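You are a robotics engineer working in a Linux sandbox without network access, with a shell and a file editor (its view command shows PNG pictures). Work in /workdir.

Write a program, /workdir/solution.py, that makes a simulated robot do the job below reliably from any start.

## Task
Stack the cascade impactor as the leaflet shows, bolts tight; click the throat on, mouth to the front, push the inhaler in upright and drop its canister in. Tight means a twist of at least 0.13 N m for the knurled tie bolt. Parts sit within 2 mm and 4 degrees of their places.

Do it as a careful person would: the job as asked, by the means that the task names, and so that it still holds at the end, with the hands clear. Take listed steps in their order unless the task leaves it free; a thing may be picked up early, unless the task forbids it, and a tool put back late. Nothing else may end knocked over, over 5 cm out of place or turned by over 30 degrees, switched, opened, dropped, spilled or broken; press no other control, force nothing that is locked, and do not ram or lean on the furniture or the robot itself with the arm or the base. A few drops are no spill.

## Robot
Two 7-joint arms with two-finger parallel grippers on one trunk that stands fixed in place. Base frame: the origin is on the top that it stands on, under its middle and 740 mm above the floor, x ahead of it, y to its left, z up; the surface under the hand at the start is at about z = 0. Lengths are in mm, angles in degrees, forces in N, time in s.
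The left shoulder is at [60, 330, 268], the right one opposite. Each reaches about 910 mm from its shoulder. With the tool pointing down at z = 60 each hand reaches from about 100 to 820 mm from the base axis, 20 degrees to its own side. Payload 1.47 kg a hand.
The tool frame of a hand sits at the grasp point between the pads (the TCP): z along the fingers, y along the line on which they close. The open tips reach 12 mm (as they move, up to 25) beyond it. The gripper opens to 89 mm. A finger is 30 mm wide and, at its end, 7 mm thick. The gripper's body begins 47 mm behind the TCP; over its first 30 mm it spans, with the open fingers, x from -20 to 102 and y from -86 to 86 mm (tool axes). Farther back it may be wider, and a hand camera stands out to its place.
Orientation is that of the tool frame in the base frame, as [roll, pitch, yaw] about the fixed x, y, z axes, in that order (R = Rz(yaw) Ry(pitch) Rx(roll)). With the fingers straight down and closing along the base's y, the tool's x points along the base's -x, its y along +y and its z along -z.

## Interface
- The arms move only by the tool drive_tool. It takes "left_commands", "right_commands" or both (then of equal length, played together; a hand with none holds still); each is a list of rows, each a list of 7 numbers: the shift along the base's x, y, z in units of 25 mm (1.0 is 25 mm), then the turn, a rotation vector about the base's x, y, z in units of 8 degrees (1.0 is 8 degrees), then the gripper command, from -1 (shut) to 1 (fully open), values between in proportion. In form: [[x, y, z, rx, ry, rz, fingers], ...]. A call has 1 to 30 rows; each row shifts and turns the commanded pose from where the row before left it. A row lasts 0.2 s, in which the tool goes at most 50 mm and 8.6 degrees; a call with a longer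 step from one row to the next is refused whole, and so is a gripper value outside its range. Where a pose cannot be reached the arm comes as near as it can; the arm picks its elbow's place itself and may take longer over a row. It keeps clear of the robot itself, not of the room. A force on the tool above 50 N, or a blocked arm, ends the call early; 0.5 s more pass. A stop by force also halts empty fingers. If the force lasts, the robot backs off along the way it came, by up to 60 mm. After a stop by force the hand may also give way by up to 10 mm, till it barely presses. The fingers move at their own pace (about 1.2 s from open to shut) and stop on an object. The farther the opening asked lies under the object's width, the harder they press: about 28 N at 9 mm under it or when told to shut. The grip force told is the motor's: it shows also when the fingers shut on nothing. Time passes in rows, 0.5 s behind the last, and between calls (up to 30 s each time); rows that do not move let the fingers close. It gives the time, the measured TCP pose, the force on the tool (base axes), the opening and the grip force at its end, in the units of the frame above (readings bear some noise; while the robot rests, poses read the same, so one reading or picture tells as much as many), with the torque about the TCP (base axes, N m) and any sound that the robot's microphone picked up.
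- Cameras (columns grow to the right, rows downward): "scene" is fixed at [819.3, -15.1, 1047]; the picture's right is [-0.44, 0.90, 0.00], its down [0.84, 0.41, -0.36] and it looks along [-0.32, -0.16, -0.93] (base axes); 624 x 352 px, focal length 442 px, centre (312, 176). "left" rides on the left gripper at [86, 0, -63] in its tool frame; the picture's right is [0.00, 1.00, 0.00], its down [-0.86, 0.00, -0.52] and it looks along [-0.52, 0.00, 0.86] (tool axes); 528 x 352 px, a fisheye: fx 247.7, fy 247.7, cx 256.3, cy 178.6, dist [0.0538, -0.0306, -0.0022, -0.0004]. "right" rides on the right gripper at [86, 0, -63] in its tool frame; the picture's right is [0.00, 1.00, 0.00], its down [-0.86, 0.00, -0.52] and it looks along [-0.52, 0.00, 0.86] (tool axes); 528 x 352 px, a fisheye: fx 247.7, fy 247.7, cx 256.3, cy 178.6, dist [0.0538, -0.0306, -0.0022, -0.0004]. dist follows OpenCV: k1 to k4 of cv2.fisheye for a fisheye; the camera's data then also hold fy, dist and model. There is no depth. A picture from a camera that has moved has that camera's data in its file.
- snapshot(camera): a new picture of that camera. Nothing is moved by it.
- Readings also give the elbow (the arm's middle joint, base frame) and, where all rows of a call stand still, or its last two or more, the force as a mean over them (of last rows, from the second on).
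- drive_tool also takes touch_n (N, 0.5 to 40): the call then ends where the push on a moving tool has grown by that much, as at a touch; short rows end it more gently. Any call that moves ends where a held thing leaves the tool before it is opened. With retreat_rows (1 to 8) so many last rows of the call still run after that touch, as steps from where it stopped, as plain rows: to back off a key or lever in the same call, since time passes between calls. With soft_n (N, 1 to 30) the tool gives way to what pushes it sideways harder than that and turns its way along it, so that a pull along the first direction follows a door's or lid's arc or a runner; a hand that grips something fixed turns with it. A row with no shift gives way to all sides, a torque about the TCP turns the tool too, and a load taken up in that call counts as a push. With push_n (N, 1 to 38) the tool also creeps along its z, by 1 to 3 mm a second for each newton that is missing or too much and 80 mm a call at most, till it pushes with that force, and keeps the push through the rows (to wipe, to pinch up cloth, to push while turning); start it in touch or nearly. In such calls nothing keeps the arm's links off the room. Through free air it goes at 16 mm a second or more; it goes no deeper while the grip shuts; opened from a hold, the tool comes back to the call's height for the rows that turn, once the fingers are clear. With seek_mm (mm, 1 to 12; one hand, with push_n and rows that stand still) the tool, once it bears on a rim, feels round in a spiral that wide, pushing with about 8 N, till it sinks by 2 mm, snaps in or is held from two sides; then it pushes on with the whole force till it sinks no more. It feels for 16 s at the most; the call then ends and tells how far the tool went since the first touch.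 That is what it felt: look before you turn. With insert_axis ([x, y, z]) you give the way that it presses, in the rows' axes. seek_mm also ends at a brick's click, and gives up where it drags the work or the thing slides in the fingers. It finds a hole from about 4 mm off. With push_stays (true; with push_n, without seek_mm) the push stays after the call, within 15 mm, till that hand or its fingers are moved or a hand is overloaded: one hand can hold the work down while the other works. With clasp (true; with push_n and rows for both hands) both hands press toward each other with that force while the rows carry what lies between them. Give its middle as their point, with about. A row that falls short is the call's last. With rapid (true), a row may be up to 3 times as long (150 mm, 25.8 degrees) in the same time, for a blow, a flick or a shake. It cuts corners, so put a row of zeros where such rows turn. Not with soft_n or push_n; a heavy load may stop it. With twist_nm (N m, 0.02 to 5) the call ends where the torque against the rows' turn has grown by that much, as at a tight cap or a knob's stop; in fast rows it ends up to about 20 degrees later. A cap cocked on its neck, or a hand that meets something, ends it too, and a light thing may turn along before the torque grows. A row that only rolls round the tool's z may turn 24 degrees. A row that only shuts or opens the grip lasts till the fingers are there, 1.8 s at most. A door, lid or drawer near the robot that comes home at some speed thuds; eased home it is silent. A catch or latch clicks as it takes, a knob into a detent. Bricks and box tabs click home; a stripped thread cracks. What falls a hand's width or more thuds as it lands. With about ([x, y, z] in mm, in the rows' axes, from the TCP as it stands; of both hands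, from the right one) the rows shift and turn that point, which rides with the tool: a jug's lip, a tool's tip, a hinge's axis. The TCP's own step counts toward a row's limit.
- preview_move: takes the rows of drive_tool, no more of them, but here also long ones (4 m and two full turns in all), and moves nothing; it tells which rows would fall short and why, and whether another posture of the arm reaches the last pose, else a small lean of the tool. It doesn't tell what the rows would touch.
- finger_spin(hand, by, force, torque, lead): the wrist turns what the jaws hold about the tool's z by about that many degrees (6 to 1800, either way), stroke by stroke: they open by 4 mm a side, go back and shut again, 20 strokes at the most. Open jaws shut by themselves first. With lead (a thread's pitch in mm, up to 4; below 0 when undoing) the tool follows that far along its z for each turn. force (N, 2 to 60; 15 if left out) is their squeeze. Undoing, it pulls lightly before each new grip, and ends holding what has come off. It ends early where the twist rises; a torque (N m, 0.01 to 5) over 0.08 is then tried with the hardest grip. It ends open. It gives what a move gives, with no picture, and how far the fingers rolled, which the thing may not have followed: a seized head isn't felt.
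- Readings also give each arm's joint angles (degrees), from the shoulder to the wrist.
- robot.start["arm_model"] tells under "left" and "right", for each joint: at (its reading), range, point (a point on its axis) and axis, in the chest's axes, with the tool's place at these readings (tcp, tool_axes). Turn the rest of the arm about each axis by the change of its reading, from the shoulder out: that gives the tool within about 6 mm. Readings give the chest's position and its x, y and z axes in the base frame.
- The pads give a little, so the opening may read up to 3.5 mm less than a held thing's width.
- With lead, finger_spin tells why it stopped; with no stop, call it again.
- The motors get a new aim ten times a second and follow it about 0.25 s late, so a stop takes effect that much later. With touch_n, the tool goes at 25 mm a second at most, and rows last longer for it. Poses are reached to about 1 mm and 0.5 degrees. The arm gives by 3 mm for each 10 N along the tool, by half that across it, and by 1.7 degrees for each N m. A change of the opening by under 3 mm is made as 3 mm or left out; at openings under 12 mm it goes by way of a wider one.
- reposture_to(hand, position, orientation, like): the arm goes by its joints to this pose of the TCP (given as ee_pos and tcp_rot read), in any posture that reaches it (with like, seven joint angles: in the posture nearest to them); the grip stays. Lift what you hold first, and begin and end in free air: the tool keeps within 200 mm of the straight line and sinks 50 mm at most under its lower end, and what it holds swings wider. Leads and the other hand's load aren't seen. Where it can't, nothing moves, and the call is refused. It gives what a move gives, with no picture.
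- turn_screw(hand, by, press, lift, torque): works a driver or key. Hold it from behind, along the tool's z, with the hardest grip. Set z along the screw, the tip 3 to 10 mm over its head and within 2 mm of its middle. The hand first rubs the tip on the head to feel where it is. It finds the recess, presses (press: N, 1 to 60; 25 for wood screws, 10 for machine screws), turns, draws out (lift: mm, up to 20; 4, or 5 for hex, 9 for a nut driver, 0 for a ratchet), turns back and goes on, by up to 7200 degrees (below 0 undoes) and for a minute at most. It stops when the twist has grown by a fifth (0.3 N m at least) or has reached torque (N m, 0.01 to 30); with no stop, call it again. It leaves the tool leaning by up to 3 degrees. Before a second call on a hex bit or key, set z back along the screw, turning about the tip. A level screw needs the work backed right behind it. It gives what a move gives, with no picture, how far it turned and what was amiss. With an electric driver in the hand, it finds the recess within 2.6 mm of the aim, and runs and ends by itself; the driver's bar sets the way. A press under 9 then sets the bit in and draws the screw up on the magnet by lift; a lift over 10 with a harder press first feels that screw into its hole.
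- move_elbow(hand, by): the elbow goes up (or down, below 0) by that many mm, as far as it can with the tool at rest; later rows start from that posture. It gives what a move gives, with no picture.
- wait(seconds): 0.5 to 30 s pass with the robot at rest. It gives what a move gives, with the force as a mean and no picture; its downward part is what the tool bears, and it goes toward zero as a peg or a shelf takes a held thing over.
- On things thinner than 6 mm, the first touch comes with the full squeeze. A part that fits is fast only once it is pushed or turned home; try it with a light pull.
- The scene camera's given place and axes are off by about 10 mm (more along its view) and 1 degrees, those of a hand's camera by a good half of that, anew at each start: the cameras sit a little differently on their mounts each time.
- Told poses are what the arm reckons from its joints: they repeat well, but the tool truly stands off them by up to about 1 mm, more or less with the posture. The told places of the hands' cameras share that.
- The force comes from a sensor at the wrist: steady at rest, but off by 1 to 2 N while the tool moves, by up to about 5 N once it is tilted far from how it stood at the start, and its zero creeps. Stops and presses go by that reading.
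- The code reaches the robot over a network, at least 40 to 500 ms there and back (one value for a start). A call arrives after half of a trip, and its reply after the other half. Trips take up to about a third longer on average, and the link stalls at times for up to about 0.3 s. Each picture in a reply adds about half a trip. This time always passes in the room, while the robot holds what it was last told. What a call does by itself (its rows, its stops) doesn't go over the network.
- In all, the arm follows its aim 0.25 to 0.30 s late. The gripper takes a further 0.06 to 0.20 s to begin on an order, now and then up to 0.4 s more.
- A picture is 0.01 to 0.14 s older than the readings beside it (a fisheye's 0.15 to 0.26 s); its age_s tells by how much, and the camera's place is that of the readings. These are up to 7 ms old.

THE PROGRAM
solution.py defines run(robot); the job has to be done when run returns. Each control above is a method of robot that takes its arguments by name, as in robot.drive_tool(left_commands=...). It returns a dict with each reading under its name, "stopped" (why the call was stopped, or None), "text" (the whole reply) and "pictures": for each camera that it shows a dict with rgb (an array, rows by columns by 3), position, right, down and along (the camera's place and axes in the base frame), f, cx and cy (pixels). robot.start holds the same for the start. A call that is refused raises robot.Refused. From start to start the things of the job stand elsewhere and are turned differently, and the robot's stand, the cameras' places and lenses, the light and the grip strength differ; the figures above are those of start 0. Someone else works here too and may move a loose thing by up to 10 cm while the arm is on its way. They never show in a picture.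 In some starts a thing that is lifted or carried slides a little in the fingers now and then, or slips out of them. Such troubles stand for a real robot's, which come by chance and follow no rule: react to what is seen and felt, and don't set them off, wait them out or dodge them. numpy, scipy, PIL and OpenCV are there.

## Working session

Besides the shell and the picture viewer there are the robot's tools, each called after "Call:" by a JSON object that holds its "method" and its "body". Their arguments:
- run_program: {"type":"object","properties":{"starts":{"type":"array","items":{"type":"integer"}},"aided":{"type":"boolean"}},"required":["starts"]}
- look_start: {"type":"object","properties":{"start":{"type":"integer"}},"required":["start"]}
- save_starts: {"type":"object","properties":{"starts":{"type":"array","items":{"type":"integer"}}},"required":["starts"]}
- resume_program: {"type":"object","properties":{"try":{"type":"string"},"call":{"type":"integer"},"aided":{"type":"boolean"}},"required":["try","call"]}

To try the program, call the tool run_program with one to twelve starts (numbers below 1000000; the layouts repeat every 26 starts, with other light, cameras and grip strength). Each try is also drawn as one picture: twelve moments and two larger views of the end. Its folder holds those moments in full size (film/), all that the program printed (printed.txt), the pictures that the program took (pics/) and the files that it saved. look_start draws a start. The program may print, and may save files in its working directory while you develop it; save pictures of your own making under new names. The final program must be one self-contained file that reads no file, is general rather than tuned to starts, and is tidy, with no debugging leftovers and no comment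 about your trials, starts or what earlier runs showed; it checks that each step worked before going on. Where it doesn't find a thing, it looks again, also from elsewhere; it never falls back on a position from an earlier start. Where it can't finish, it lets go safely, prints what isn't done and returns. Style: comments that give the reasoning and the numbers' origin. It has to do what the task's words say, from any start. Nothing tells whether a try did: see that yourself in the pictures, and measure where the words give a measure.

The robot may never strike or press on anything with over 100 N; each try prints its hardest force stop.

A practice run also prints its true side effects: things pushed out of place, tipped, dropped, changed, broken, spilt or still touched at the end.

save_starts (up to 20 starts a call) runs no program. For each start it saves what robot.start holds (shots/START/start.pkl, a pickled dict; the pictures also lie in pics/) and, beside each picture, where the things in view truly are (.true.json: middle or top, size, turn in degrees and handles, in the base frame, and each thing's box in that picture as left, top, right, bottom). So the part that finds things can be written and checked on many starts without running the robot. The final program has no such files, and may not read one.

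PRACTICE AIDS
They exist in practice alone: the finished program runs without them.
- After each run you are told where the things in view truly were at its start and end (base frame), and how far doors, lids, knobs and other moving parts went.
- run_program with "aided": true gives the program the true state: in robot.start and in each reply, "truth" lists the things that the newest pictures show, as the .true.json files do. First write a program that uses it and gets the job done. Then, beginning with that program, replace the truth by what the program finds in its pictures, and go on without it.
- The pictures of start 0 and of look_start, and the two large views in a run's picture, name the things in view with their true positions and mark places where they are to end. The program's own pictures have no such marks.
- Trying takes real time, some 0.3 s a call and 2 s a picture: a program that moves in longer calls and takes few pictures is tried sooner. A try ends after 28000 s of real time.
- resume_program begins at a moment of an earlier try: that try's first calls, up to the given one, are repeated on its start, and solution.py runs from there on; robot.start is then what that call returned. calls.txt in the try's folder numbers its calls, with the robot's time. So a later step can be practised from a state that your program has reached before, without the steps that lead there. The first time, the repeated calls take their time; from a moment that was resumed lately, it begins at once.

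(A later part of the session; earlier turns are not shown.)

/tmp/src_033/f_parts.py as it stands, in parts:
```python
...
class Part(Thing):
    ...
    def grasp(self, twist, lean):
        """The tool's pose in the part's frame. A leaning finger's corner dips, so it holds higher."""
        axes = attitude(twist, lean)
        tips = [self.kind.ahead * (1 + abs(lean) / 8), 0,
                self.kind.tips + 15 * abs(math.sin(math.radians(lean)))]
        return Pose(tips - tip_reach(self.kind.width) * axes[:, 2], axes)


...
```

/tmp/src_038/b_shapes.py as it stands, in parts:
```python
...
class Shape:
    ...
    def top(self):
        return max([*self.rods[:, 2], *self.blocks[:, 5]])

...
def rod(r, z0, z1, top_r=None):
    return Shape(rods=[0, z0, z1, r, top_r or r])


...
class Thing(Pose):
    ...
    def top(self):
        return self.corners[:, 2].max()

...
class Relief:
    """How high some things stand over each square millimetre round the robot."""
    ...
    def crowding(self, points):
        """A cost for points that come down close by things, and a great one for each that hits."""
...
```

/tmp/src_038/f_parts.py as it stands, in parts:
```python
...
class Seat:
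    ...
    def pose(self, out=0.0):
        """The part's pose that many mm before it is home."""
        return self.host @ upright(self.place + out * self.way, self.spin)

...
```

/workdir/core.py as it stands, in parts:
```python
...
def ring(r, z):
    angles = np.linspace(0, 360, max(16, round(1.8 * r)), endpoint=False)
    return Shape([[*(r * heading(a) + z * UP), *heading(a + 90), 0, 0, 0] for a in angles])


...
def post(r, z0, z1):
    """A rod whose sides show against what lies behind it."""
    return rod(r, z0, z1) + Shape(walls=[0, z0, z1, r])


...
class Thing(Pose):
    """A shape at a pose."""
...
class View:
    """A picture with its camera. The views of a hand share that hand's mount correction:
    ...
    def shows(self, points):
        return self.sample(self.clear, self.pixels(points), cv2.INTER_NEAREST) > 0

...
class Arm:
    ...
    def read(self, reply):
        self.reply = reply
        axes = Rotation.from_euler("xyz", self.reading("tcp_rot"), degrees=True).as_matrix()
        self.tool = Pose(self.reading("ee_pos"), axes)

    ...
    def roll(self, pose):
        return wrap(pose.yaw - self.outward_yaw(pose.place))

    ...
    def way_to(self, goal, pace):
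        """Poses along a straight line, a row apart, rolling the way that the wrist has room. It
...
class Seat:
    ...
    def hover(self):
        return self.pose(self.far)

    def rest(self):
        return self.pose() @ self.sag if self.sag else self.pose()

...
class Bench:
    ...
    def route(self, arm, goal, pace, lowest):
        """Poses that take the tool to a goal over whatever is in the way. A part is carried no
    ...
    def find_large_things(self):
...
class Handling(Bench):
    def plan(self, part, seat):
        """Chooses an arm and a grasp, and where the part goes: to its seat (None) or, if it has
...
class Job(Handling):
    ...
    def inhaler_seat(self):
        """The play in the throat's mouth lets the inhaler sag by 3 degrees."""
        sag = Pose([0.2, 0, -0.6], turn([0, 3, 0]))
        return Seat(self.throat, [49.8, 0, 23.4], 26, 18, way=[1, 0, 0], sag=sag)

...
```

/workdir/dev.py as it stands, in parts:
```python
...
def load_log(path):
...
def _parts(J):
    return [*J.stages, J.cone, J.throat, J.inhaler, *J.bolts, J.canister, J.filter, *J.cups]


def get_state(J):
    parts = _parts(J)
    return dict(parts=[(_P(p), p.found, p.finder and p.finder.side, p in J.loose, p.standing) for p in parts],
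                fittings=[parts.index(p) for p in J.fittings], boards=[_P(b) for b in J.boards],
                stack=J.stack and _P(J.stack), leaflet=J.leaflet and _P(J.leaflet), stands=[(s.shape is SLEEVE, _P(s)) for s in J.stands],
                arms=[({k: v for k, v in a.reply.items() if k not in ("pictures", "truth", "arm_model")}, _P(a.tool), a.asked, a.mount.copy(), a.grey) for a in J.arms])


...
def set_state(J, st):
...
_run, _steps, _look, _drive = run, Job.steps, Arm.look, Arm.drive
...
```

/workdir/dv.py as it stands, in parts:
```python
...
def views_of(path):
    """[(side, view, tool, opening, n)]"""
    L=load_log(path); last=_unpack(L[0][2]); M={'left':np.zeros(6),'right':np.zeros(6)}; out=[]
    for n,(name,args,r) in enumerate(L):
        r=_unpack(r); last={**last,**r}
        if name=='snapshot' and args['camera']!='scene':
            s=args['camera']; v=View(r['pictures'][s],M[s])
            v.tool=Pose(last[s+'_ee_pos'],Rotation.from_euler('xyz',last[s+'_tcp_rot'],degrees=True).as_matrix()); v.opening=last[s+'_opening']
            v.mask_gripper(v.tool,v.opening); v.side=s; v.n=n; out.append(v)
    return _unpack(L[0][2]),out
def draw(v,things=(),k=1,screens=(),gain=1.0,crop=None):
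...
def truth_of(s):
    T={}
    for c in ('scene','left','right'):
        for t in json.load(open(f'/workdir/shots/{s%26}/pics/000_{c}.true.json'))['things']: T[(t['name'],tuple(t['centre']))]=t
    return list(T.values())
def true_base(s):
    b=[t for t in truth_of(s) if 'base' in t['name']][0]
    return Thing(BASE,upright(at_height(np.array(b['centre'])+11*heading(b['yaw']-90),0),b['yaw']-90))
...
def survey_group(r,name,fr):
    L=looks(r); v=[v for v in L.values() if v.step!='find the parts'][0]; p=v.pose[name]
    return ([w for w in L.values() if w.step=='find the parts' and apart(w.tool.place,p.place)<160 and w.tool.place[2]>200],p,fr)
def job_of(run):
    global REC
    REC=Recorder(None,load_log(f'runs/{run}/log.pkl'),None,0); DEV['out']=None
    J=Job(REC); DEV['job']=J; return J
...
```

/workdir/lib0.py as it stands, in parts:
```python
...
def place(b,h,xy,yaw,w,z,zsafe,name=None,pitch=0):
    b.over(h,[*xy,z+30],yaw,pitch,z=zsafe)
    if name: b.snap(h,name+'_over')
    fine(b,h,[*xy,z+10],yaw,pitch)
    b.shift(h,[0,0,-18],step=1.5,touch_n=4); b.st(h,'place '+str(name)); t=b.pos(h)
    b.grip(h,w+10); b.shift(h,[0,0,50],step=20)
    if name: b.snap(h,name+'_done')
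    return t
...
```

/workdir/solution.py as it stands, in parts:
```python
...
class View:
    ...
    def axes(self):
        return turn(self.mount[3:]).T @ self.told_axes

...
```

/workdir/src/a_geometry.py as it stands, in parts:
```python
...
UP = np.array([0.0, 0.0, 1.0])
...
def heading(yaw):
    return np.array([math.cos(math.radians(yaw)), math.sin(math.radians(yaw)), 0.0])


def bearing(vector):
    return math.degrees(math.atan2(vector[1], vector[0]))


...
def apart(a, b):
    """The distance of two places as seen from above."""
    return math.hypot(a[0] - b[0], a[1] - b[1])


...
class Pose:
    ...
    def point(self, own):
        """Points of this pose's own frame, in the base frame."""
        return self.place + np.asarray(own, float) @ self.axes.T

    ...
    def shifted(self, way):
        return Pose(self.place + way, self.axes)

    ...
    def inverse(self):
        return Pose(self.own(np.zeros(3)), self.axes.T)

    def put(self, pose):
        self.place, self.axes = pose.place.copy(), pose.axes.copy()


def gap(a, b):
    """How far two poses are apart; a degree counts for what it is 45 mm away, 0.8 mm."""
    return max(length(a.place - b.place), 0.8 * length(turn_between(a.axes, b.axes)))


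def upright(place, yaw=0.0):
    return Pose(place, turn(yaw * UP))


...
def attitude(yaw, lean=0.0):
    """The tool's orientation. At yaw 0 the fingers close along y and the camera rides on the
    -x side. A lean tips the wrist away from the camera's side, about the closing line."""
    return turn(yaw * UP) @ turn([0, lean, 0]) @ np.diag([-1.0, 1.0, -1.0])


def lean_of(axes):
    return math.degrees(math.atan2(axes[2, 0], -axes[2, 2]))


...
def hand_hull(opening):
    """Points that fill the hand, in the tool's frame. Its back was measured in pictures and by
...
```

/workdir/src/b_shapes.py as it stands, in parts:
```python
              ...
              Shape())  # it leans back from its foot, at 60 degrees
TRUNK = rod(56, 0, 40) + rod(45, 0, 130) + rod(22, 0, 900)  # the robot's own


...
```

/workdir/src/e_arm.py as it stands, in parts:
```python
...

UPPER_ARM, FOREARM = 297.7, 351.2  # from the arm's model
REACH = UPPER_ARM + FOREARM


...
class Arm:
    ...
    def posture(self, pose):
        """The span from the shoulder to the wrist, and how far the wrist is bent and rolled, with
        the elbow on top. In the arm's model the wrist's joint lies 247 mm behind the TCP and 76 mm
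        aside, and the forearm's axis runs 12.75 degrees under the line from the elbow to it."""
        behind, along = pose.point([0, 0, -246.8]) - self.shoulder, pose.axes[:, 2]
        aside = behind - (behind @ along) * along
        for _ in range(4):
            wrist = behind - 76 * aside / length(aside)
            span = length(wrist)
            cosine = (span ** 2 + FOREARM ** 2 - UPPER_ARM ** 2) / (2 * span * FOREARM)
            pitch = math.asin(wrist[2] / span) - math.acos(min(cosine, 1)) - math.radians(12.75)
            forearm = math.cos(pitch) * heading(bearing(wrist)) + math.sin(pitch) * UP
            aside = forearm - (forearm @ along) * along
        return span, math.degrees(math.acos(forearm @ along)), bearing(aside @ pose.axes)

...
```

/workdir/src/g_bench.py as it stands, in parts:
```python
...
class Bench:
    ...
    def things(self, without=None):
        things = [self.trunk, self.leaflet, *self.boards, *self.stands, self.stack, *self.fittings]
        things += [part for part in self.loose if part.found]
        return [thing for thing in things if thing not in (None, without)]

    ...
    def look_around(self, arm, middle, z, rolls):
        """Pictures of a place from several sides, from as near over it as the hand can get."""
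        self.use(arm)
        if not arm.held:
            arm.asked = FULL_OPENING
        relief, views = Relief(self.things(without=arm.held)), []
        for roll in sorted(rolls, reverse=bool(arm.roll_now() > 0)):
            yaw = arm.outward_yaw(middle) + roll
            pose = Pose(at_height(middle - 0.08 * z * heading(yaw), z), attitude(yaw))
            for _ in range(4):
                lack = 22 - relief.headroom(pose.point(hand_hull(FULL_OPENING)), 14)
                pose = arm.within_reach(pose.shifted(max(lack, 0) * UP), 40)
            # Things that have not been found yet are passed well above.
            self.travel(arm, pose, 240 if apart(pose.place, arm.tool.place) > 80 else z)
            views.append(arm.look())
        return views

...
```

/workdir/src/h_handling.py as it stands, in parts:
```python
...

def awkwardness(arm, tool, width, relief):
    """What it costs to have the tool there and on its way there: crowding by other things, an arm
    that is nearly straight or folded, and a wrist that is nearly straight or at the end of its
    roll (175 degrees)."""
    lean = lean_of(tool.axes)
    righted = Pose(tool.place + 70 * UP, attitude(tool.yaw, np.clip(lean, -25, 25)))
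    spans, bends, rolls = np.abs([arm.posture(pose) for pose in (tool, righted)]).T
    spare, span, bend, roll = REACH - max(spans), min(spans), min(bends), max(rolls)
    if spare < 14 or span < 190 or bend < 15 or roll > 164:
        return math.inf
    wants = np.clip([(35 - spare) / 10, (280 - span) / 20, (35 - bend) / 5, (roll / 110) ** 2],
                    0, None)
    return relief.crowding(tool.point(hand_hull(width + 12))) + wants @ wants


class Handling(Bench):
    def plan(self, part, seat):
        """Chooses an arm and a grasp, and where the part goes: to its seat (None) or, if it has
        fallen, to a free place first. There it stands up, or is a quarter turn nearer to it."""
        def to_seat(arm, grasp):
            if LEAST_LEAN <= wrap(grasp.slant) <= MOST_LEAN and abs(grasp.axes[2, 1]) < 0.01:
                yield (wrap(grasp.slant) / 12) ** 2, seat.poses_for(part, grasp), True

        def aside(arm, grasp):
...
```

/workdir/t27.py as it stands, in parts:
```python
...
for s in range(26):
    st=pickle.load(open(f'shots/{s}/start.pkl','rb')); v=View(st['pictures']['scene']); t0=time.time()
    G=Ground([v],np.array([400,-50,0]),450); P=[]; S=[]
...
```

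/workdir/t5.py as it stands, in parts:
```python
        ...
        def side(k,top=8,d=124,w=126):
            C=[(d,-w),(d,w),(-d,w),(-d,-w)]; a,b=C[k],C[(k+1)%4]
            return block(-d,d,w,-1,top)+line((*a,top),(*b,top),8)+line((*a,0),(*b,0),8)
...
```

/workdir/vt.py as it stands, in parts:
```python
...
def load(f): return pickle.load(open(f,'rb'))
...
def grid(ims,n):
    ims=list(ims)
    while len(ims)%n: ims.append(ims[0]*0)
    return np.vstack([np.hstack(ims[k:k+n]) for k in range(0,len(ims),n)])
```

```bash
cd /workdir; cat > t54.py <<'EOF'
# dry run of the planning on all layouts: t54.py from to
exec(open('dv.py').read())
T=job_of('038_start105'); set_state(T,load_log('runs/038_start105/states.pkl')[1][3]); st=get_state(T)
class R:
    Refused=ValueError
LOG=[]
def trace(*a):
    if a[0]=='plan': LOG.append(a)
for s in range(int(sys.argv[1]),int(sys.argv[2])):
    r=R(); r.start=pickle.load(open(f'shots/{s}/start.pkl','rb')); J=Job(r); J.find_large_things()
    boards,stack,leaf=J.boards,J.stack,J.leaflet
    tb=true_base(s); d=tb.place-stack.place
    for t in (*boards,leaf): t.place=t.place+d
    stack.put(tb)
    for p,q in zip(_parts(J),_parts(T)):
        k=int(q.place[1]<-100); p.put(boards[k]@T.boards[k].inverse@q); p.found=True; p.finder=J.arms[k]
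        if p.kind.stand: J.stands.append(Thing(p.kind.stand,p))
    out=[]; worst=[]
    def dry(arm,goal):
        way=J.route(arm,goal,20 if arm.held else 40,0)
        pulled=max(min(apart(p.place,q.place) for q in arm.way_to(goal,5)) for p in way)
        if pulled>4 or gap(way[-1],goal)>1: out.append('[pull %.0f end %.0f]'%(pulled,gap(way[-1],goal)))
        arm.tool=goal; arm.roll_now=lambda: arm.roll(arm.tool)
    def install(part,seat,insert):
        try: arm,grasp,aside=J.plan(part,seat)
        except Trouble as e: out.append('FAIL '+part.kind.name); aside=None; grasp=None
        else:
            tot=float(LOG[-1][3].split()[-1]); out.append('%s:%s%.0f%s'%(part.kind.name[:3],arm.side[0],tot,'ASIDE' if aside else ''))
            arm.asked=grasp.width+14; dry(arm,(part@grasp).shifted(60*UP)); arm.held,arm.grip=part,grasp.inverse; arm.asked=0; arm.reply={**arm.reply,arm.side+'_opening':grasp.width}
            dry(arm,seat.hover()@grasp); arm.held=None
        part.put(seat.rest()); J.loose.remove(part)
    J.install=install; J.tighten_bolts=lambda:None; J.clear_hands=lambda:None
    def square():
        seat=J.inhaler_seat(); arm,grasp,aside=J.plan(J.inhaler,seat); out.append('sq:%s%s%s'%(arm.side[0],LOG[-1][3].split()[-1],'ASIDE' if aside else '')); dry(arm,(seat.rest()@grasp).shifted(75*UP))
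    J.square_inhaler=square
    for name,step in list(itertools.islice(_steps(J),0))or _steps(J):
        if name!='find the parts': step()
    print(s,' '.join(out),flush=True)
EOF
(timeout 570 python3 t54.py 0 13 > /tmp/a.txt 2>&1 &) ; timeout 570 python3 t54.py 13 26 > /tmp/b.txt 2>&1; sleep 5; cat /tmp/a.txt /tmp/b.txt
```

```text
0 fil:l6 [pull 2 end 2] pur:r10 [pull 2 end 2] cup:r2 [pull 2 end 2] blu:r9 [pull 2 end 2] cup:r2 gre:r10 cup:r2 yel:r9 cup:l9 ora:r10 cup:l9 [pull 0 end 11] red:r9 con:l9 bol:l3 [pull 2 end 8] bol:l3 [pull 2 end 8] thr:l10 [pull 2 end 2] inh:l30 [pull 2 end 10] [pull 2 end 32] can:l20 [pull 2 end 2] sq:r28 [pull 1 end 3]
1 fil:l7 pur:r10 [pull 2 end 2] cup:r9 [pull 2 end 2] blu:r9 [pull 2 end 2] cup:r9 gre:r10 cup:r3 yel:r9 cup:l9 ora:r10 cup:l2 [pull 2 end 11] red:r10 con:l10 bol:l3 [pull 2 end 21] bol:l4 [pull 2 end 8] thr:l9 [pull 0 end 2] inh:l26 [pull 2 end 35] [pull 0 end 32] can:l15 [pull 2 end 2] sq:l26 [pull 18 end 9]
2 fil:l3 pur:r10 [pull 0 end 2] cup:r9 [pull 2 end 2] blu:r9 [pull 2 end 2] cup:r9 gre:r10 cup:r9 yel:r2 cup:l2 ora:r10 cup:l2 red:r9 con:l10 bol:l2 [pull 2 end 21] bol:l2 [pull 0 end 8] thr:l9 [pull 2 end 2] inh:r26 [pull 2 end 8] [pull 0 end 32] can:l17 [pull 2 end 2] sq:r25 [pull 0 end 11]
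3 fil:l2 pur:r10 [pull 0 end 2] cup:r3 blu:r9 [pull 2 end 2] cup:r3 gre:r10 cup:r2 yel:r9 cup:l6 ora:r10 cup:l6 red:r9 con:l9 bol:l3 [pull 3 end 7] bol:l3 [pull 2 end 8] thr:l11 [pull 2 end 2] inh:r28 [pull 2 end 6] [pull 2 end 32] can:r21 [pull 2 end 2] sq:r28 [pull 0 end 11]
4 fil:l2 [pull 2 end 2] pur:r10 [pull 2 end 2] cup:r2 [pull 2 end 2] blu:r9 [pull 0 end 2] cup:r9 gre:r10 cup:r2 yel:r9 cup:l2 ora:r10 cup:l9 [pull 2 end 11] red:r9 con:l9 [pull 2 end 9] bol:l5 [pull 8 end 13] bol:l3 [pull 2 end 8] thr:l10 [pull 0 end 2] inh:l25 [pull 2 end 10] [pull 0 end 32] can:l16 [pull 6 end 0] [pull 2 end 2] sq:l27 [pull 24 end 9]
5 fil:l2 [pull 2 end 2] pur:r10 [pull 0 end 2] cup:r9 [pull 2 end 2] blu:r9 [pull 0 end 2] cup:r8 gre:r10 cup:r9 yel:r9 cup:l2 ora:r10 cup:l9 [pull 0 end 11] red:r9 con:l9 bol:l5 [pull 9 end 12] bol:l3 [pull 0 end 8] thr:l13 [pull 2 end 2] inh:r30 [pull 2 end 6] [pull 2 end 32] can:l20 [pull 0 end 2] sq:l31 [pull 52 end 10]
6 fil:r9 pur:r10 [pull 2 end 2] cup:r2 [pull 2 end 2] blu:r2 [pull 2 end 2] cup:r9 gre:r10 cup:r2 yel:r10 cup:l3 ora:r10 cup:l5 red:r9 con:l10 bol:l8 [pull 2 end 8] bol:r17 [pull 0 end 8] thr:r35 [pull 2 end 2] inh:l18 [pull 2 end 57] [pull 2 end 32] can:l15 [pull 2 end 2] sq:l16 [pull 0 end 11]
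7 fil:l9 [pull 2 end 2] pur:r10 [pull 2 end 2] cup:r9 [pull 2 end 2] blu:r9 [pull 2 end 2] cup:r9 gre:r10 cup:r9 yel:r9 cup:l2 ora:r10 cup:l2 [pull 2 end 11] red:r9 con:l9 [pull 2 end 9] bol:l3 [pull 2 end 21] bol:l4 [pull 2 end 8] thr:l9 [pull 0 end 2] inh:l24 [pull 2 end 10] [pull 2 end 32] can:l15 [pull 2 end 2] sq:l23 [pull 0 end 9]
8 fil:l2 [pull 2 end 2] pur:r10 [pull 0 end 2] cup:r6 [pull 2 end 2] blu:r9 [pull 2 end 2] cup:r6 gre:r10 cup:r2 yel:r9 cup:l9 ora:r10 cup:l2 [pull 2 end 11] red:r9 con:l10 bol:l3 [pull 3 end 7] bol:l4 [pull 2 end 7] thr:l10 [pull 2 end 2] inh:l28 [pull 2 end 10] [pull 2 end 32] can:l16 [pull 9 end 0] [pull 0 end 2] sq:l27 [pull 28 end 9]
9 fil:l2 [pull 0 end 2] pur:r10 [pull 2 end 2] cup:r7 [pull 2 end 2] blu:r9 [pull 2 end 2] cup:r8 gre:r10 cup:r2 yel:r9 cup:l2 ora:r10 cup:l2 [pull 2 end 11] red:r10 con:l9 bol:l3 [pull 2 end 21] bol:l3 [pull 2 end 8] thr:l9 [pull 2 end 2] inh:r31 [pull 2 end 60] [pull 0 end 32] can:l15 [pull 2 end 2] sq:l27 [pull 19 end 9]
10 fil:l2 [pull 2 end 2] pur:r10 [pull 0 end 2] cup:r6 [pull 2 end 2] blu:r9 [pull 2 end 2] cup:r6 gre:r10 cup:r2 yel:r9 cup:l3 [pull 2 end 2] ora:r10 cup:l2 [pull 2 end 12] red:r9 con:l9 bol:l3 [pull 3 end 7] bol:l3 [pull 2 end 8] thr:l11 [pull 0 end 2] inh:r28 [pull 2 end 6] [pull 2 end 32] can:l20 [pull 0 end 2] sq:r31 [pull 3 end 11]
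11 fil:r9 [pull 0 end 2] pur:r10 [pull 2 end 2] cup:r9 [pull 0 end 2] blu:r10 [pull 0 end 2] cup:r9 gre:r10 cup:r2 yel:r9 cup:l3 ora:r9 cup:l3 [pull 2 end 11] red:r9 con:l10 bol:r8 [pull 2 end 21] bol:r9 [pull 90 end 719] [pull 90 end 7] thr:r32 [pull 58 end 650] [pull 58 end 0] inh:l17 [pull 2 end 28] [pull 0 end 32] can:l15 [pull 2 end 2] sq:l16 [pull 0 end 11]
12 fil:l2 pur:r10 [pull 2 end 2] cup:r2 [pull 2 end 2] blu:r9 [pull 0 end 2] cup:r2 gre:r10 cup:r2 yel:r9 cup:l2 ora:r10 cup:l9 [pull 0 end 11] red:r9 con:l10 bol:l3 [pull 0 end 7] bol:l4 [pull 2 end 8] thr:l10 [pull 0 end 2] inh:l24 [pull 2 end 10] [pull 0 end 32] can:l15 [pull 0 end 2] sq:l22 [pull 0 end 9]
13 fil:l2 [pull 2 end 2] pur:r10 [pull 2 end 2] cup:r7 [pull 2 end 2] blu:r9 [pull 0 end 2] cup:r9 gre:r10 cup:r2 yel:r9 cup:l2 ora:r10 cup:l2 red:r9 con:l10 bol:l2 [pull 2 end 8] bol:l2 [pull 2 end 8] thr:l10 inh:r28 [pull 2 end 6] [pull 2 end 36] can:l18 [pull 2 end 2] sq:r25 [pull 0 end 11]
14 fil:l9 pur:r10 [pull 2 end 2] cup:r2 [pull 2 end 2] blu:r9 [pull 2 end 2] cup:r3 gre:r10 cup:r2 yel:r10 cup:l2 [pull 2 end 2] ora:r10 cup:l2 [pull 2 end 11] red:r10 con:l10 bol:l3 [pull 2 end 21] bol:l3 [pull 2 end 8] thr:l10 [pull 2 end 2] inh:l25 [pull 1 end 10] [pull 2 end 32] can:l15 [pull 2 end 2] sq:l26 [pull 14 end 9]
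15 fil:l9 pur:r10 [pull 2 end 2] cup:r2 [pull 2 end 2] blu:r9 [pull 2 end 2] cup:r9 gre:r10 cup:r2 yel:r10 cup:l2 ora:r10 cup:l9 [pull 2 end 11] red:r10 con:l9 bol:l3 [pull 7 end 24] bol:l3 [pull 2 end 8] thr:l9 [pull 2 end 2] inh:l25 [pull 2 end 62] [pull 2 end 32] can:l15 [pull 0 end 2] sq:l25 [pull 8 end 9]
16 fil:l6 pur:r10 [pull 2 end 2] cup:r6 [pull 0 end 2] blu:r9 [pull 2 end 2] cup:r7 gre:r10 cup:r2 yel:r9 cup:l3 ora:r10 cup:l9 [pull 2 end 11] red:r9 con:l9 bol:l6 [pull 9 end 26] bol:l3 [pull 0 end 8] thr:l13 [pull 2 end 2] inh:l30 [pull 0 end 10] [pull 2 end 32] can:l20 [pull 9 end 0] [pull 0 end 2] sq:l32 [pull 47 end 10]
17 fil:l9 [pull 2 end 2] pur:r10 [pull 2 end 2] cup:r9 [pull 2 end 2] blu:r9 [pull 0 end 2] cup:r6 gre:r10 cup:r9 yel:r9 cup:l3 ora:r10 cup:l9 red:r9 con:l11 bol:l2 [pull 2 end 8] bol:l3 [pull 0 end 8] thr:l10 [pull 2 end 2] inh:l26 [pull 2 end 60] [pull 0 end 32] can:l15 [pull 2 end 2] sq:l23 [pull 0 end 10]
18 fil:l2 [pull 2 end 2] pur:r10 [pull 2 end 2] cup:r6 [pull 2 end 2] blu:r9 [pull 2 end 2] cup:r2 gre:r10 cup:r3 yel:r9 cup:l2 [pull 2 end 2] ora:r10 cup:l9 red:r9 con:l9 bol:l3 [pull 2 end 7] bol:l4 [pull 2 end 7] thr:l10 inh:l27 [pull 2 end 10] [pull 2 end 32] can:l16 [pull 10 end 0] [pull 2 end 2] sq:l27 [pull 29 end 9]
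19 fil:l2 [pull 0 end 2] pur:r10 [pull 2 end 2] cup:r9 blu:r9 [pull 0 end 2] cup:r2 gre:r10 cup:r2 yel:r9 cup:l3 [pull 0 end 2] ora:r10 cup:l2 red:r10 con:l9 bol:l3 [pull 2 end 21] bol:l4 [pull 2 end 7] thr:l9 [pull 2 end 2] inh:l24 [pull 2 end 10] [pull 2 end 32] can:l15 [pull 2 end 2] sq:l23 [pull 0 end 9]
20 fil:l2 [pull 0 end 2] pur:r10 [pull 0 end 2] cup:r3 [pull 2 end 2] blu:r9 [pull 2 end 2] cup:r3 gre:r10 cup:r3 yel:r9 cup:l2 ora:r10 cup:l9 [pull 2 end 11] red:r9 con:l10 bol:l3 [pull 2 end 21] bol:l3 [pull 0 end 8] thr:l10 [pull 2 end 2] inh:l27 [pull 2 end 62] [pull 2 end 32] can:l16 [pull 6 end 0] [pull 2 end 2] sq:l27 [pull 24 end 9]
21 fil:l3 pur:r10 [pull 0 end 2] cup:r2 [pull 0 end 2] blu:r9 [pull 2 end 2] cup:r2 gre:r10 cup:r2 yel:r9 cup:l2 ora:r10 cup:l2 red:r9 con:l10 bol:l3 [pull 6 end 24] bol:l4 [pull 2 end 8] thr:l10 [pull 2 end 2] inh:l24 [pull 2 end 10] [pull 2 end 32] can:l15 [pull 2 end 2] sq:l22 [pull 0 end 9]
22 fil:l2 [pull 0 end 2] pur:r10 [pull 2 end 2] cup:r9 [pull 2 end 2] blu:r9 [pull 0 end 2] cup:r2 gre:r10 cup:r2 yel:r9 cup:l6 ora:r10 cup:l9 [pull 0 end 11] red:r9 con:l10 bol:l2 [pull 3 end 8] bol:l4 [pull 2 end 8] thr:l10 [pull 2 end 2] inh:l23 [pull 2 end 10] [pull 2 end 32] can:l15 [pull 2 end 2] sq:l23 [pull 0 end 9]
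23 fil:l2 [pull 2 end 2] pur:r10 [pull 2 end 2] cup:r7 [pull 0 end 2] blu:r9 [pull 2 end 2] cup:r2 gre:r10 cup:r2 yel:r9 cup:l2 ora:r10 cup:l2 [pull 2 end 11] red:r9 con:l10 bol:l3 [pull 2 end 8] bol:l3 [pull 0 end 8] thr:l10 [pull 2 end 2] inh:l29 [pull 2 end 63] [pull 0 end 32] can:l19 [pull 2 end 2] sq:l29 [pull 34 end 9]
24 fil:l6 [pull 2 end 2] pur:r10 [pull 2 end 2] cup:r2 [pull 2 end 2] blu:r9 [pull 2 end 2] cup:r2 gre:r10 cup:r2 yel:r9 cup:l2 [pull 2 end 11] ora:r10 cup:l3 [pull 2 end 11] red:r9 con:l9 bol:l3 [pull 0 end 21] bol:l3 [pull 0 end 8] thr:l9 [pull 2 end 2] inh:l27 [pull 2 end 10] [pull 2 end 32] can:l15 [pull 2 end 2] sq:l26 [pull 14 end 9]
25 fil:l3 pur:r10 [pull 0 end 2] cup:r2 [pull 2 end 2] blu:r9 [pull 2 end 2] cup:r2 gre:r10 cup:r2 yel:r9 cup:l2 ora:r10 cup:l2 red:r9 con:l9 bol:l3 [pull 2 end 7] bol:l4 [pull 2 end 8] thr:l9 [pull 0 end 2] inh:l25 [pull 2 end 10] [pull 0 end 32] can:l15 [pull 2 end 2] sq:l25 [pull 13 end 9]
```

```bash
cd /workdir; python3 - <<'EOF'
exec(open('dv.py').read())
for s in (6,11,0):
    print(s,[(t['name'][:14],t['centre'],t['yaw']) for t in truth_of(s) if any(k in t['name'] for k in ('base','cone','bolt','throat','leaf','board','inhaler','red'))])
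ims=[cv2.imread(f'shots/{s}/pics/000_scene.png') for s in (6,11)]
cv2.imwrite('v/a.png',np.hstack(ims))
EOF
sed -i 's/tot=float(LOG\[-1\]\[3\].split()\[-1\]);/tot=float(LOG[-1][3].split()[-1]); (len(sys.argv)>3 and print(part.place,LOG[-1]));/' t54.py; python3 t54.py 11 12 v | tail -8 | cut -c1-250
```

```text
6 [('impactor base', [361.0, -99.0, 26.0], 138.0), ('red impactor s', [557.0, -292.0, 19.0], 132.0), ('inlet cone', [190.0, -39.0, 26.0], 135.0), ('test inhaler', [274.0, 13.0, 36.0], 135.0)]
11 [('impactor base', [380.0, -105.0, 26.0], 149.0), ('red impactor s', [544.0, -303.0, 19.0], 139.0), ('inlet cone', [189.0, -37.0, 26.0], 134.0), ('test inhaler', [275.0, 13.0, 36.0], 134.0)]
0 [('impactor base', [529.0, -98.0, 26.0], 75.0), ('red impactor s', [527.0, -348.0, 19.0], 95.0), ('inlet cone', [459.0, 77.0, 26.0], 95.0), ('test inhaler', [557.0, 61.0, 36.0], 95.0)]
[ 548.44 -307.77    8.  ] ('plan', 'red stage', 'right', 'toll 0 take 9 goal 0 total 9', 'lean 0 0', 'roll -1 -7', 53.5, array([385.67, -95.57, 110.  ]), 'tilt 0 0')
[191.7  -40.42   8.  ] ('plan', 'cone', 'left', 'toll 1 take 10 goal 0 total 10', 'lean -6 -6', 'roll 22 21', 54, array([385.67, -95.57, 128.  ]), 'tilt 0 0')
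[116.52 106.9    8.  ] ('plan', 'bolt', 'right', 'toll 0 take 8 goal 0 total 8', 'lean 0 0', 'roll -36 -46', 21.8, array([ 422.52, -117.72,   49.  ]), 'tilt 0 0')
[72.01 66.78  8.  ] ('plan', 'bolt', 'right', 'toll 1 take 9 goal 0 total 9', 'lean -6 -6', 'roll -41 92', 21.8, array([348.81, -73.42,  49.  ]), 'tilt 0 0')
[114.13  19.97   8.  ] ('plan', 'throat', 'right', 'toll 1 take 32 goal 0 total 32', 'lean -6 -6', 'roll -39 23', 30, array([385.67, -95.57, 147.3 ]), 'tilt 0 0')
[284.44  12.54   8.  ] ('plan', 'inhaler', 'left', 'toll 3 take 14 goal 1 total 17', 'lean 12 12', 'roll -85 -75', 28.3, array([411.31, -52.88, 170.7 ]), 'tilt 0 0')
[216.22  81.28   8.  ] ('plan', 'canister', 'left', 'toll 3 take 12 goal 1 total 15', 'lean -12 -10', 'roll -0 -14', 22.7, array([411.82, -52.04, 185.08]), 'tilt 0 3')
11 fil:r9 [pull 0 end 2] pur:r10 [pull 2 end 2] cup:r9 [pull 0 end 2] blu:r10 [pull 0 end 2] cup:r9 gre:r10 cup:r2 yel:r9 cup:l3 ora:r9 cup:l3 [pull 2 end 11] red:r9 con:l10 bol:r8 [pull 2 end 21] bol:r9 [pull 90 end 719] [pull 90 end 7] thr:r32 [pul
```

View /workdir/v/a.png

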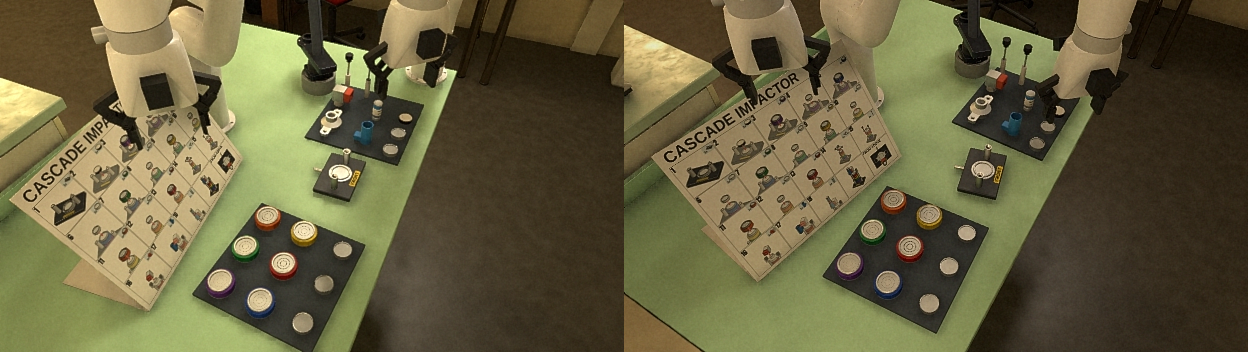

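```bash
cd /workdir; ls runs | grep -E "start(6|11)$"; python3 - <<'EOF'
exec(open('dv.py').read())
import glob
ims=[]
M=Thing(ring(56,40)+post(56,0,40)+post(45,40,130)+ring(45,130)+post(22,130,900)+ring(22,300)+ring(22,400)+ring(22,500),upright(np.zeros(3)))
for s in (11,0):
    st=pickle.load(open(f'shots/{s}/start.pkl','rb')); v=View(st['pictures']['scene'])
    ims.append(draw(v,[M],3,crop=([0,0,60],520,420),gain=1.6))
run=sorted(glob.glob('runs/*_start11/log.pkl'))[-1]; print(run)
st,V=views_of(run)
for v in V:
    if v.shows(np.array([[0,0,130.],[0,0,20.]])).all() and len(ims)<6:
        print(v.n,v.tool.place,v.tool.yaw); ims.append(cv2.resize(draw(v,[M],2,gain=1.6),(520,420)))
cv2.imwrite('v/a.png',vt.grid(ims,3))
EOF
```

```text
017_start11
017_start6
018_start11
018_start6
019_start11
019_start6
020_start11
021_start11
021_start6
023_start11
024_start11
024_start6
runs/024_start11/log.pkl
7 [216.3  45.  265.2] -241.2998254669862
10 [219.2  79.  265.8] -131.00034906709092
```

View /workdir/v/a.png

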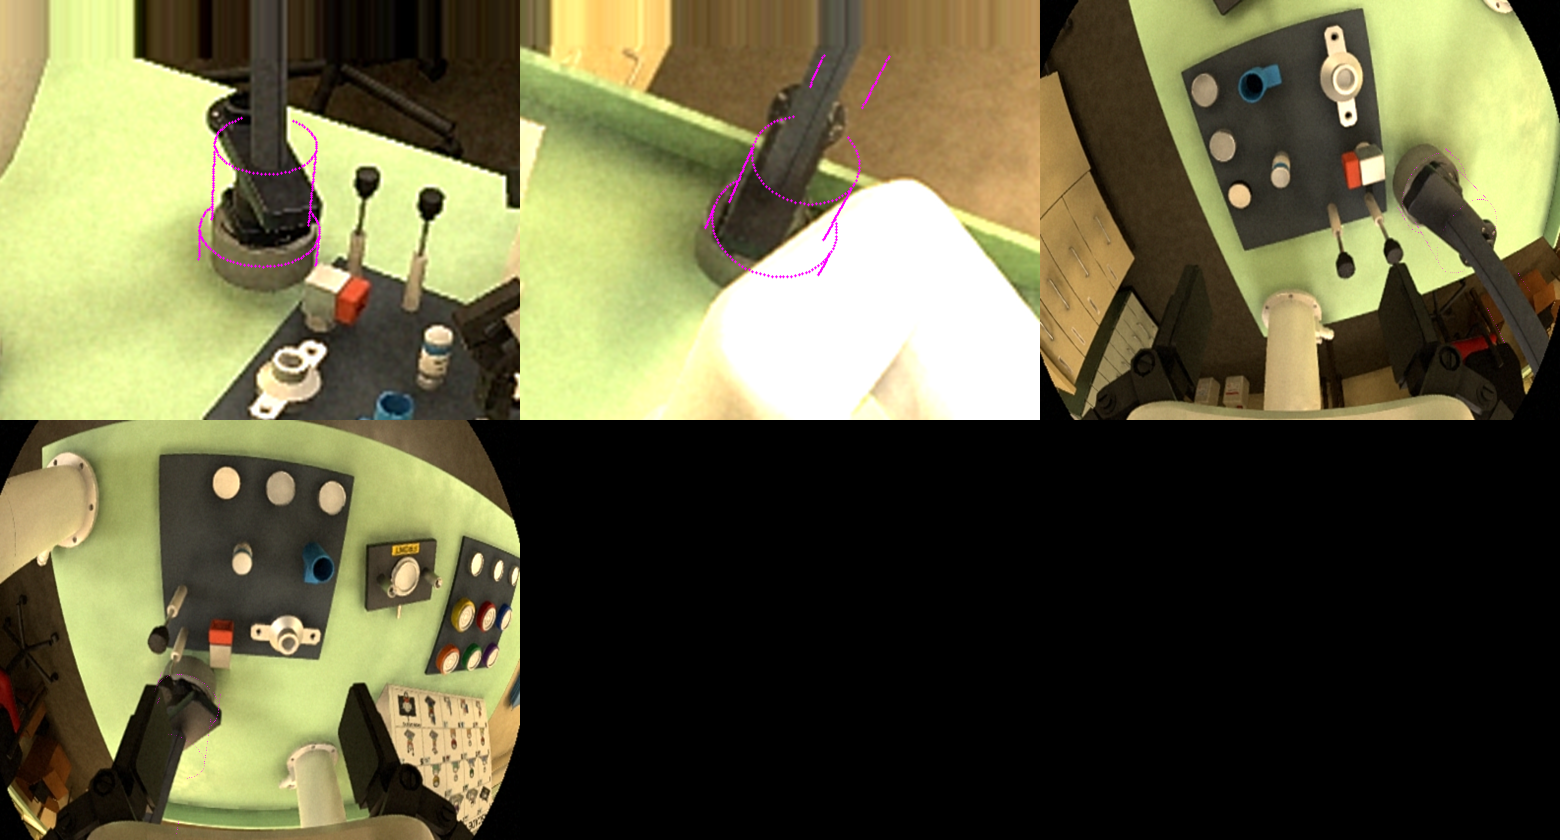

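```bash
cd /workdir; python3 - <<'EOF'
def sub(f, a, b):
    s=open(f).read(); assert s.count(a)==1, (f, a, s.count(a)); open(f,'w').write(s.replace(a,b))
A='src/a_geometry.py'; B='src/b_shapes.py'; E='src/e_arm.py'; H='src/h_handling.py'; F='src/f_parts.py'; G='src/g_bench.py'; J='src/i_job.py'; D='src/d_find.py'
sub(B,'''TRUNK = rod(56, 0, 40) + rod(45, 0, 130) + rod(22, 0, 900)  # the robot's own
''','''TRUNK = rod(56, 0, 40) + rod(45, 0, 130)  # the robot's own
MAST_RADIUS = 22  # the bar that rises from it, too high to pass over
''')
s=open(H).read(); a=s.index('def awkwardness'); b=s.index('class Handling')
s=s[:a]+'''def awkwardness(arm, tool, width, relief):
    """What it costs to have the tool there and on its way there: crowding by other things, an arm
    that is nearly straight, folded or at the mast, and a wrist that is nearly straight or at the
    end of its roll (175 degrees)."""
    lean = lean_of(tool.axes)
    righted = Pose(tool.place + 70 * UP, attitude(tool.yaw, np.clip(lean, -25, 25)))
    spans, bends, rolls = np.abs([arm.posture(pose) for pose in (tool, righted)]).T
    spare, span, bend, roll = REACH - max(spans), min(spans), min(bends), max(rolls)
    hull = tool.point(hand_hull(width + 12))
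    links = np.linspace(arm.shoulder, tool.point(WRIST), 20)  # they are 110 mm thick
    room = min(np.hypot(*hull.T[:2]).min(), np.hypot(*links.T[:2]).min() - 55) - MAST_RADIUS
    if spare < 14 or span < 190 or room < 0 or bend < 15 or roll > 164:
        return math.inf
    wants = np.clip([(35 - spare) / 10, (280 - span) / 20, (25 - room) / 5, (35 - bend) / 5,
                     (roll / 110) ** 2], 0, None)
    return relief.crowding(hull) + wants @ wants


'''+s[b:]
open(H,'w').write(s)
sub(E,'''UPPER_ARM, FOREARM = 297.7, 351.2  # from the arm's model
REACH = UPPER_ARM + FOREARM
''','''# From the arm's model; the wrist's place is in the tool's frame.
UPPER_ARM, FOREARM, WRIST = 297.7, 351.2, (0, 0, -246.8)
REACH = UPPER_ARM + FOREARM
''')
sub(E,'''        the elbow on top. In the arm's model the wrist's joint lies 247 mm behind the TCP and 76 mm
        aside, and the forearm's axis runs 12.75 degrees under the line from the elbow to it."""
        behind, along = pose.point([0, 0, -246.8]) - self.shoulder, pose.axes[:, 2]
''','''        the elbow on top. In the arm's model the wrist's joint lies 76 mm beside the tool's axis,
        and the forearm's axis runs 12.75 degrees under the line from the elbow to it."""
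        behind, along = pose.point(WRIST) - self.shoulder, pose.axes[:, 2]
''')
sub(G,'''        relief, views = Relief(self.things(without=arm.held)), []
        for roll in''','''        relief, views = Relief(self.things(without=arm.held)), []
        middle = max(apart(middle, (0, 0)), 190) * heading(bearing(middle))  # off the mast
        for roll in''')
EOF
./build.sh final; awk 'length>100{print FILENAME":"FNR": "length": "$0}' solution.py; ./build.sh; (python3 t54.py 11 12 v | tail -8 | cut -c1-330)& (python3 t54.py 6 7 v | tail -8 | cut -c1-330 > /tmp/b.txt); wait; cat /tmp/b.txt
```

```text
[ 548.44 -307.77    8.  ] ('plan', 'red stage', 'right', 'toll 0 take 9 goal 0 total 9', 'lean 0 0', 'roll -1 -7', 53.5, array([385.67, -95.57, 110.  ]), 'tilt 0 0')
[191.7  -40.42   8.  ] ('plan', 'cone', 'left', 'toll 1 take 10 goal 0 total 10', 'lean -6 -6', 'roll 22 21', 54, array([385.67, -95.57, 128.  ]), 'tilt 0 0')
[116.52 106.9    8.  ] ('plan', 'bolt', 'right', 'toll 0 take 8 goal 0 total 8', 'lean 0 0', 'roll -36 -46', 21.8, array([ 422.52, -117.72,   49.  ]), 'tilt 0 0')
[72.01 66.78  8.  ] ('plan', 'bolt', 'right', 'toll 3 take 12 goal 1 total 13', 'lean -12 -12', 'roll -41 92', 21.8, array([348.81, -73.42,  49.  ]), 'tilt 0 0')
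[114.13  19.97   8.  ] ('plan', 'throat', 'right', 'toll 3 take 34 goal 1 total 35', 'lean -12 -12', 'roll -39 23', 30, array([385.67, -95.57, 147.3 ]), 'tilt 0 0')
[284.44  12.54   8.  ] ('plan', 'inhaler', 'left', 'toll 3 take 14 goal 1 total 17', 'lean 12 12', 'roll -85 -75', 28.3, array([411.31, -52.88, 170.7 ]), 'tilt 0 0')
[216.22  81.28   8.  ] ('plan', 'canister', 'left', 'toll 3 take 12 goal 1 total 15', 'lean -12 -10', 'roll -0 -14', 22.7, array([411.82, -52.04, 185.08]), 'tilt 0 3')
11 fil:r9 [pull 0 end 2] pur:r10 [pull 2 end 2] cup:r9 [pull 0 end 2] blu:r10 [pull 0 end 2] cup:r9 gre:r10 cup:r2 yel:r9 cup:l3 ora:r9 cup:l3 [pull 2 end 11] red:r9 con:l10 bol:r8 [pull 2 end 21] bol:r13 [pull 0 end 7] thr:r35 inh:l17 [pull 2 end 28] [pull 0 end 32] can:l15 [pull 2 end 2] sq:l16 [pull 0 end 11]
[ 556.85 -292.08    8.  ] ('plan', 'red stage', 'right', 'toll 0 take 9 goal 0 total 9', 'lean 0 0', 'roll 6 -5', 53.5, array([368.36, -90.83, 110.  ]), 'tilt 0 0')
[195.49 -44.48   8.  ] ('plan', 'cone', 'left', 'toll 1 take 10 goal 0 total 10', 'lean -6 -6', 'roll 25 12', 54, array([368.36, -90.83, 128.  ]), 'tilt 0 0')
[112.7  98.7   8. ] ('plan', 'bolt', 'left', 'toll 3 take 7 goal 1 total 8', 'lean -12 -12', 'roll 22 -4', 21.8, array([ 400.32, -119.6 ,   49.  ]), 'tilt 0 0')
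[70.36 56.3   8.  ] ('plan', 'bolt', 'left', 'toll 12 take 14 goal 4 total 19', 'lean -24 -24', 'roll 76 -121', 21.8, array([336.41, -62.05,  49.  ]), 'tilt 0 0')
[114.87  11.76   8.  ] ('plan', 'throat', 'right', 'toll 3 take 34 goal 1 total 35', 'lean -12 -12', 'roll -36 10', 30, array([368.36, -90.83, 147.3 ]), 'tilt 0 0')
[285.33  13.26   8.  ] ('plan', 'inhaler', 'left', 'toll 3 take 14 goal 1 total 18', 'lean 12 12', 'roll -82 -85', 28.3, array([401.68, -53.82, 170.7 ]), 'tilt 0 0')
[213.6   78.33   8.  ] ('plan', 'canister', 'left', 'toll 3 take 12 goal 1 total 15', 'lean -12 -10', 'roll 4 -24', 22.7, array([402.34, -53.08, 185.08]), 'tilt 0 3')
6 fil:r9 pur:r10 [pull 2 end 2] cup:r2 [pull 2 end 2] blu:r2 [pull 2 end 2] cup:r9 gre:r10 cup:r2 yel:r10 cup:l3 ora:r10 cup:l5 red:r9 con:l10 bol:l8 [pull 2 end 8] bol:l19 [pull 2 end 8] thr:r35 [pull 2 end 2] inh:l18 [pull 0 end 59] [pull 2 end 32] can:l15 [pull 2 end 2] sq:l16 [pull 0 end 11]
```

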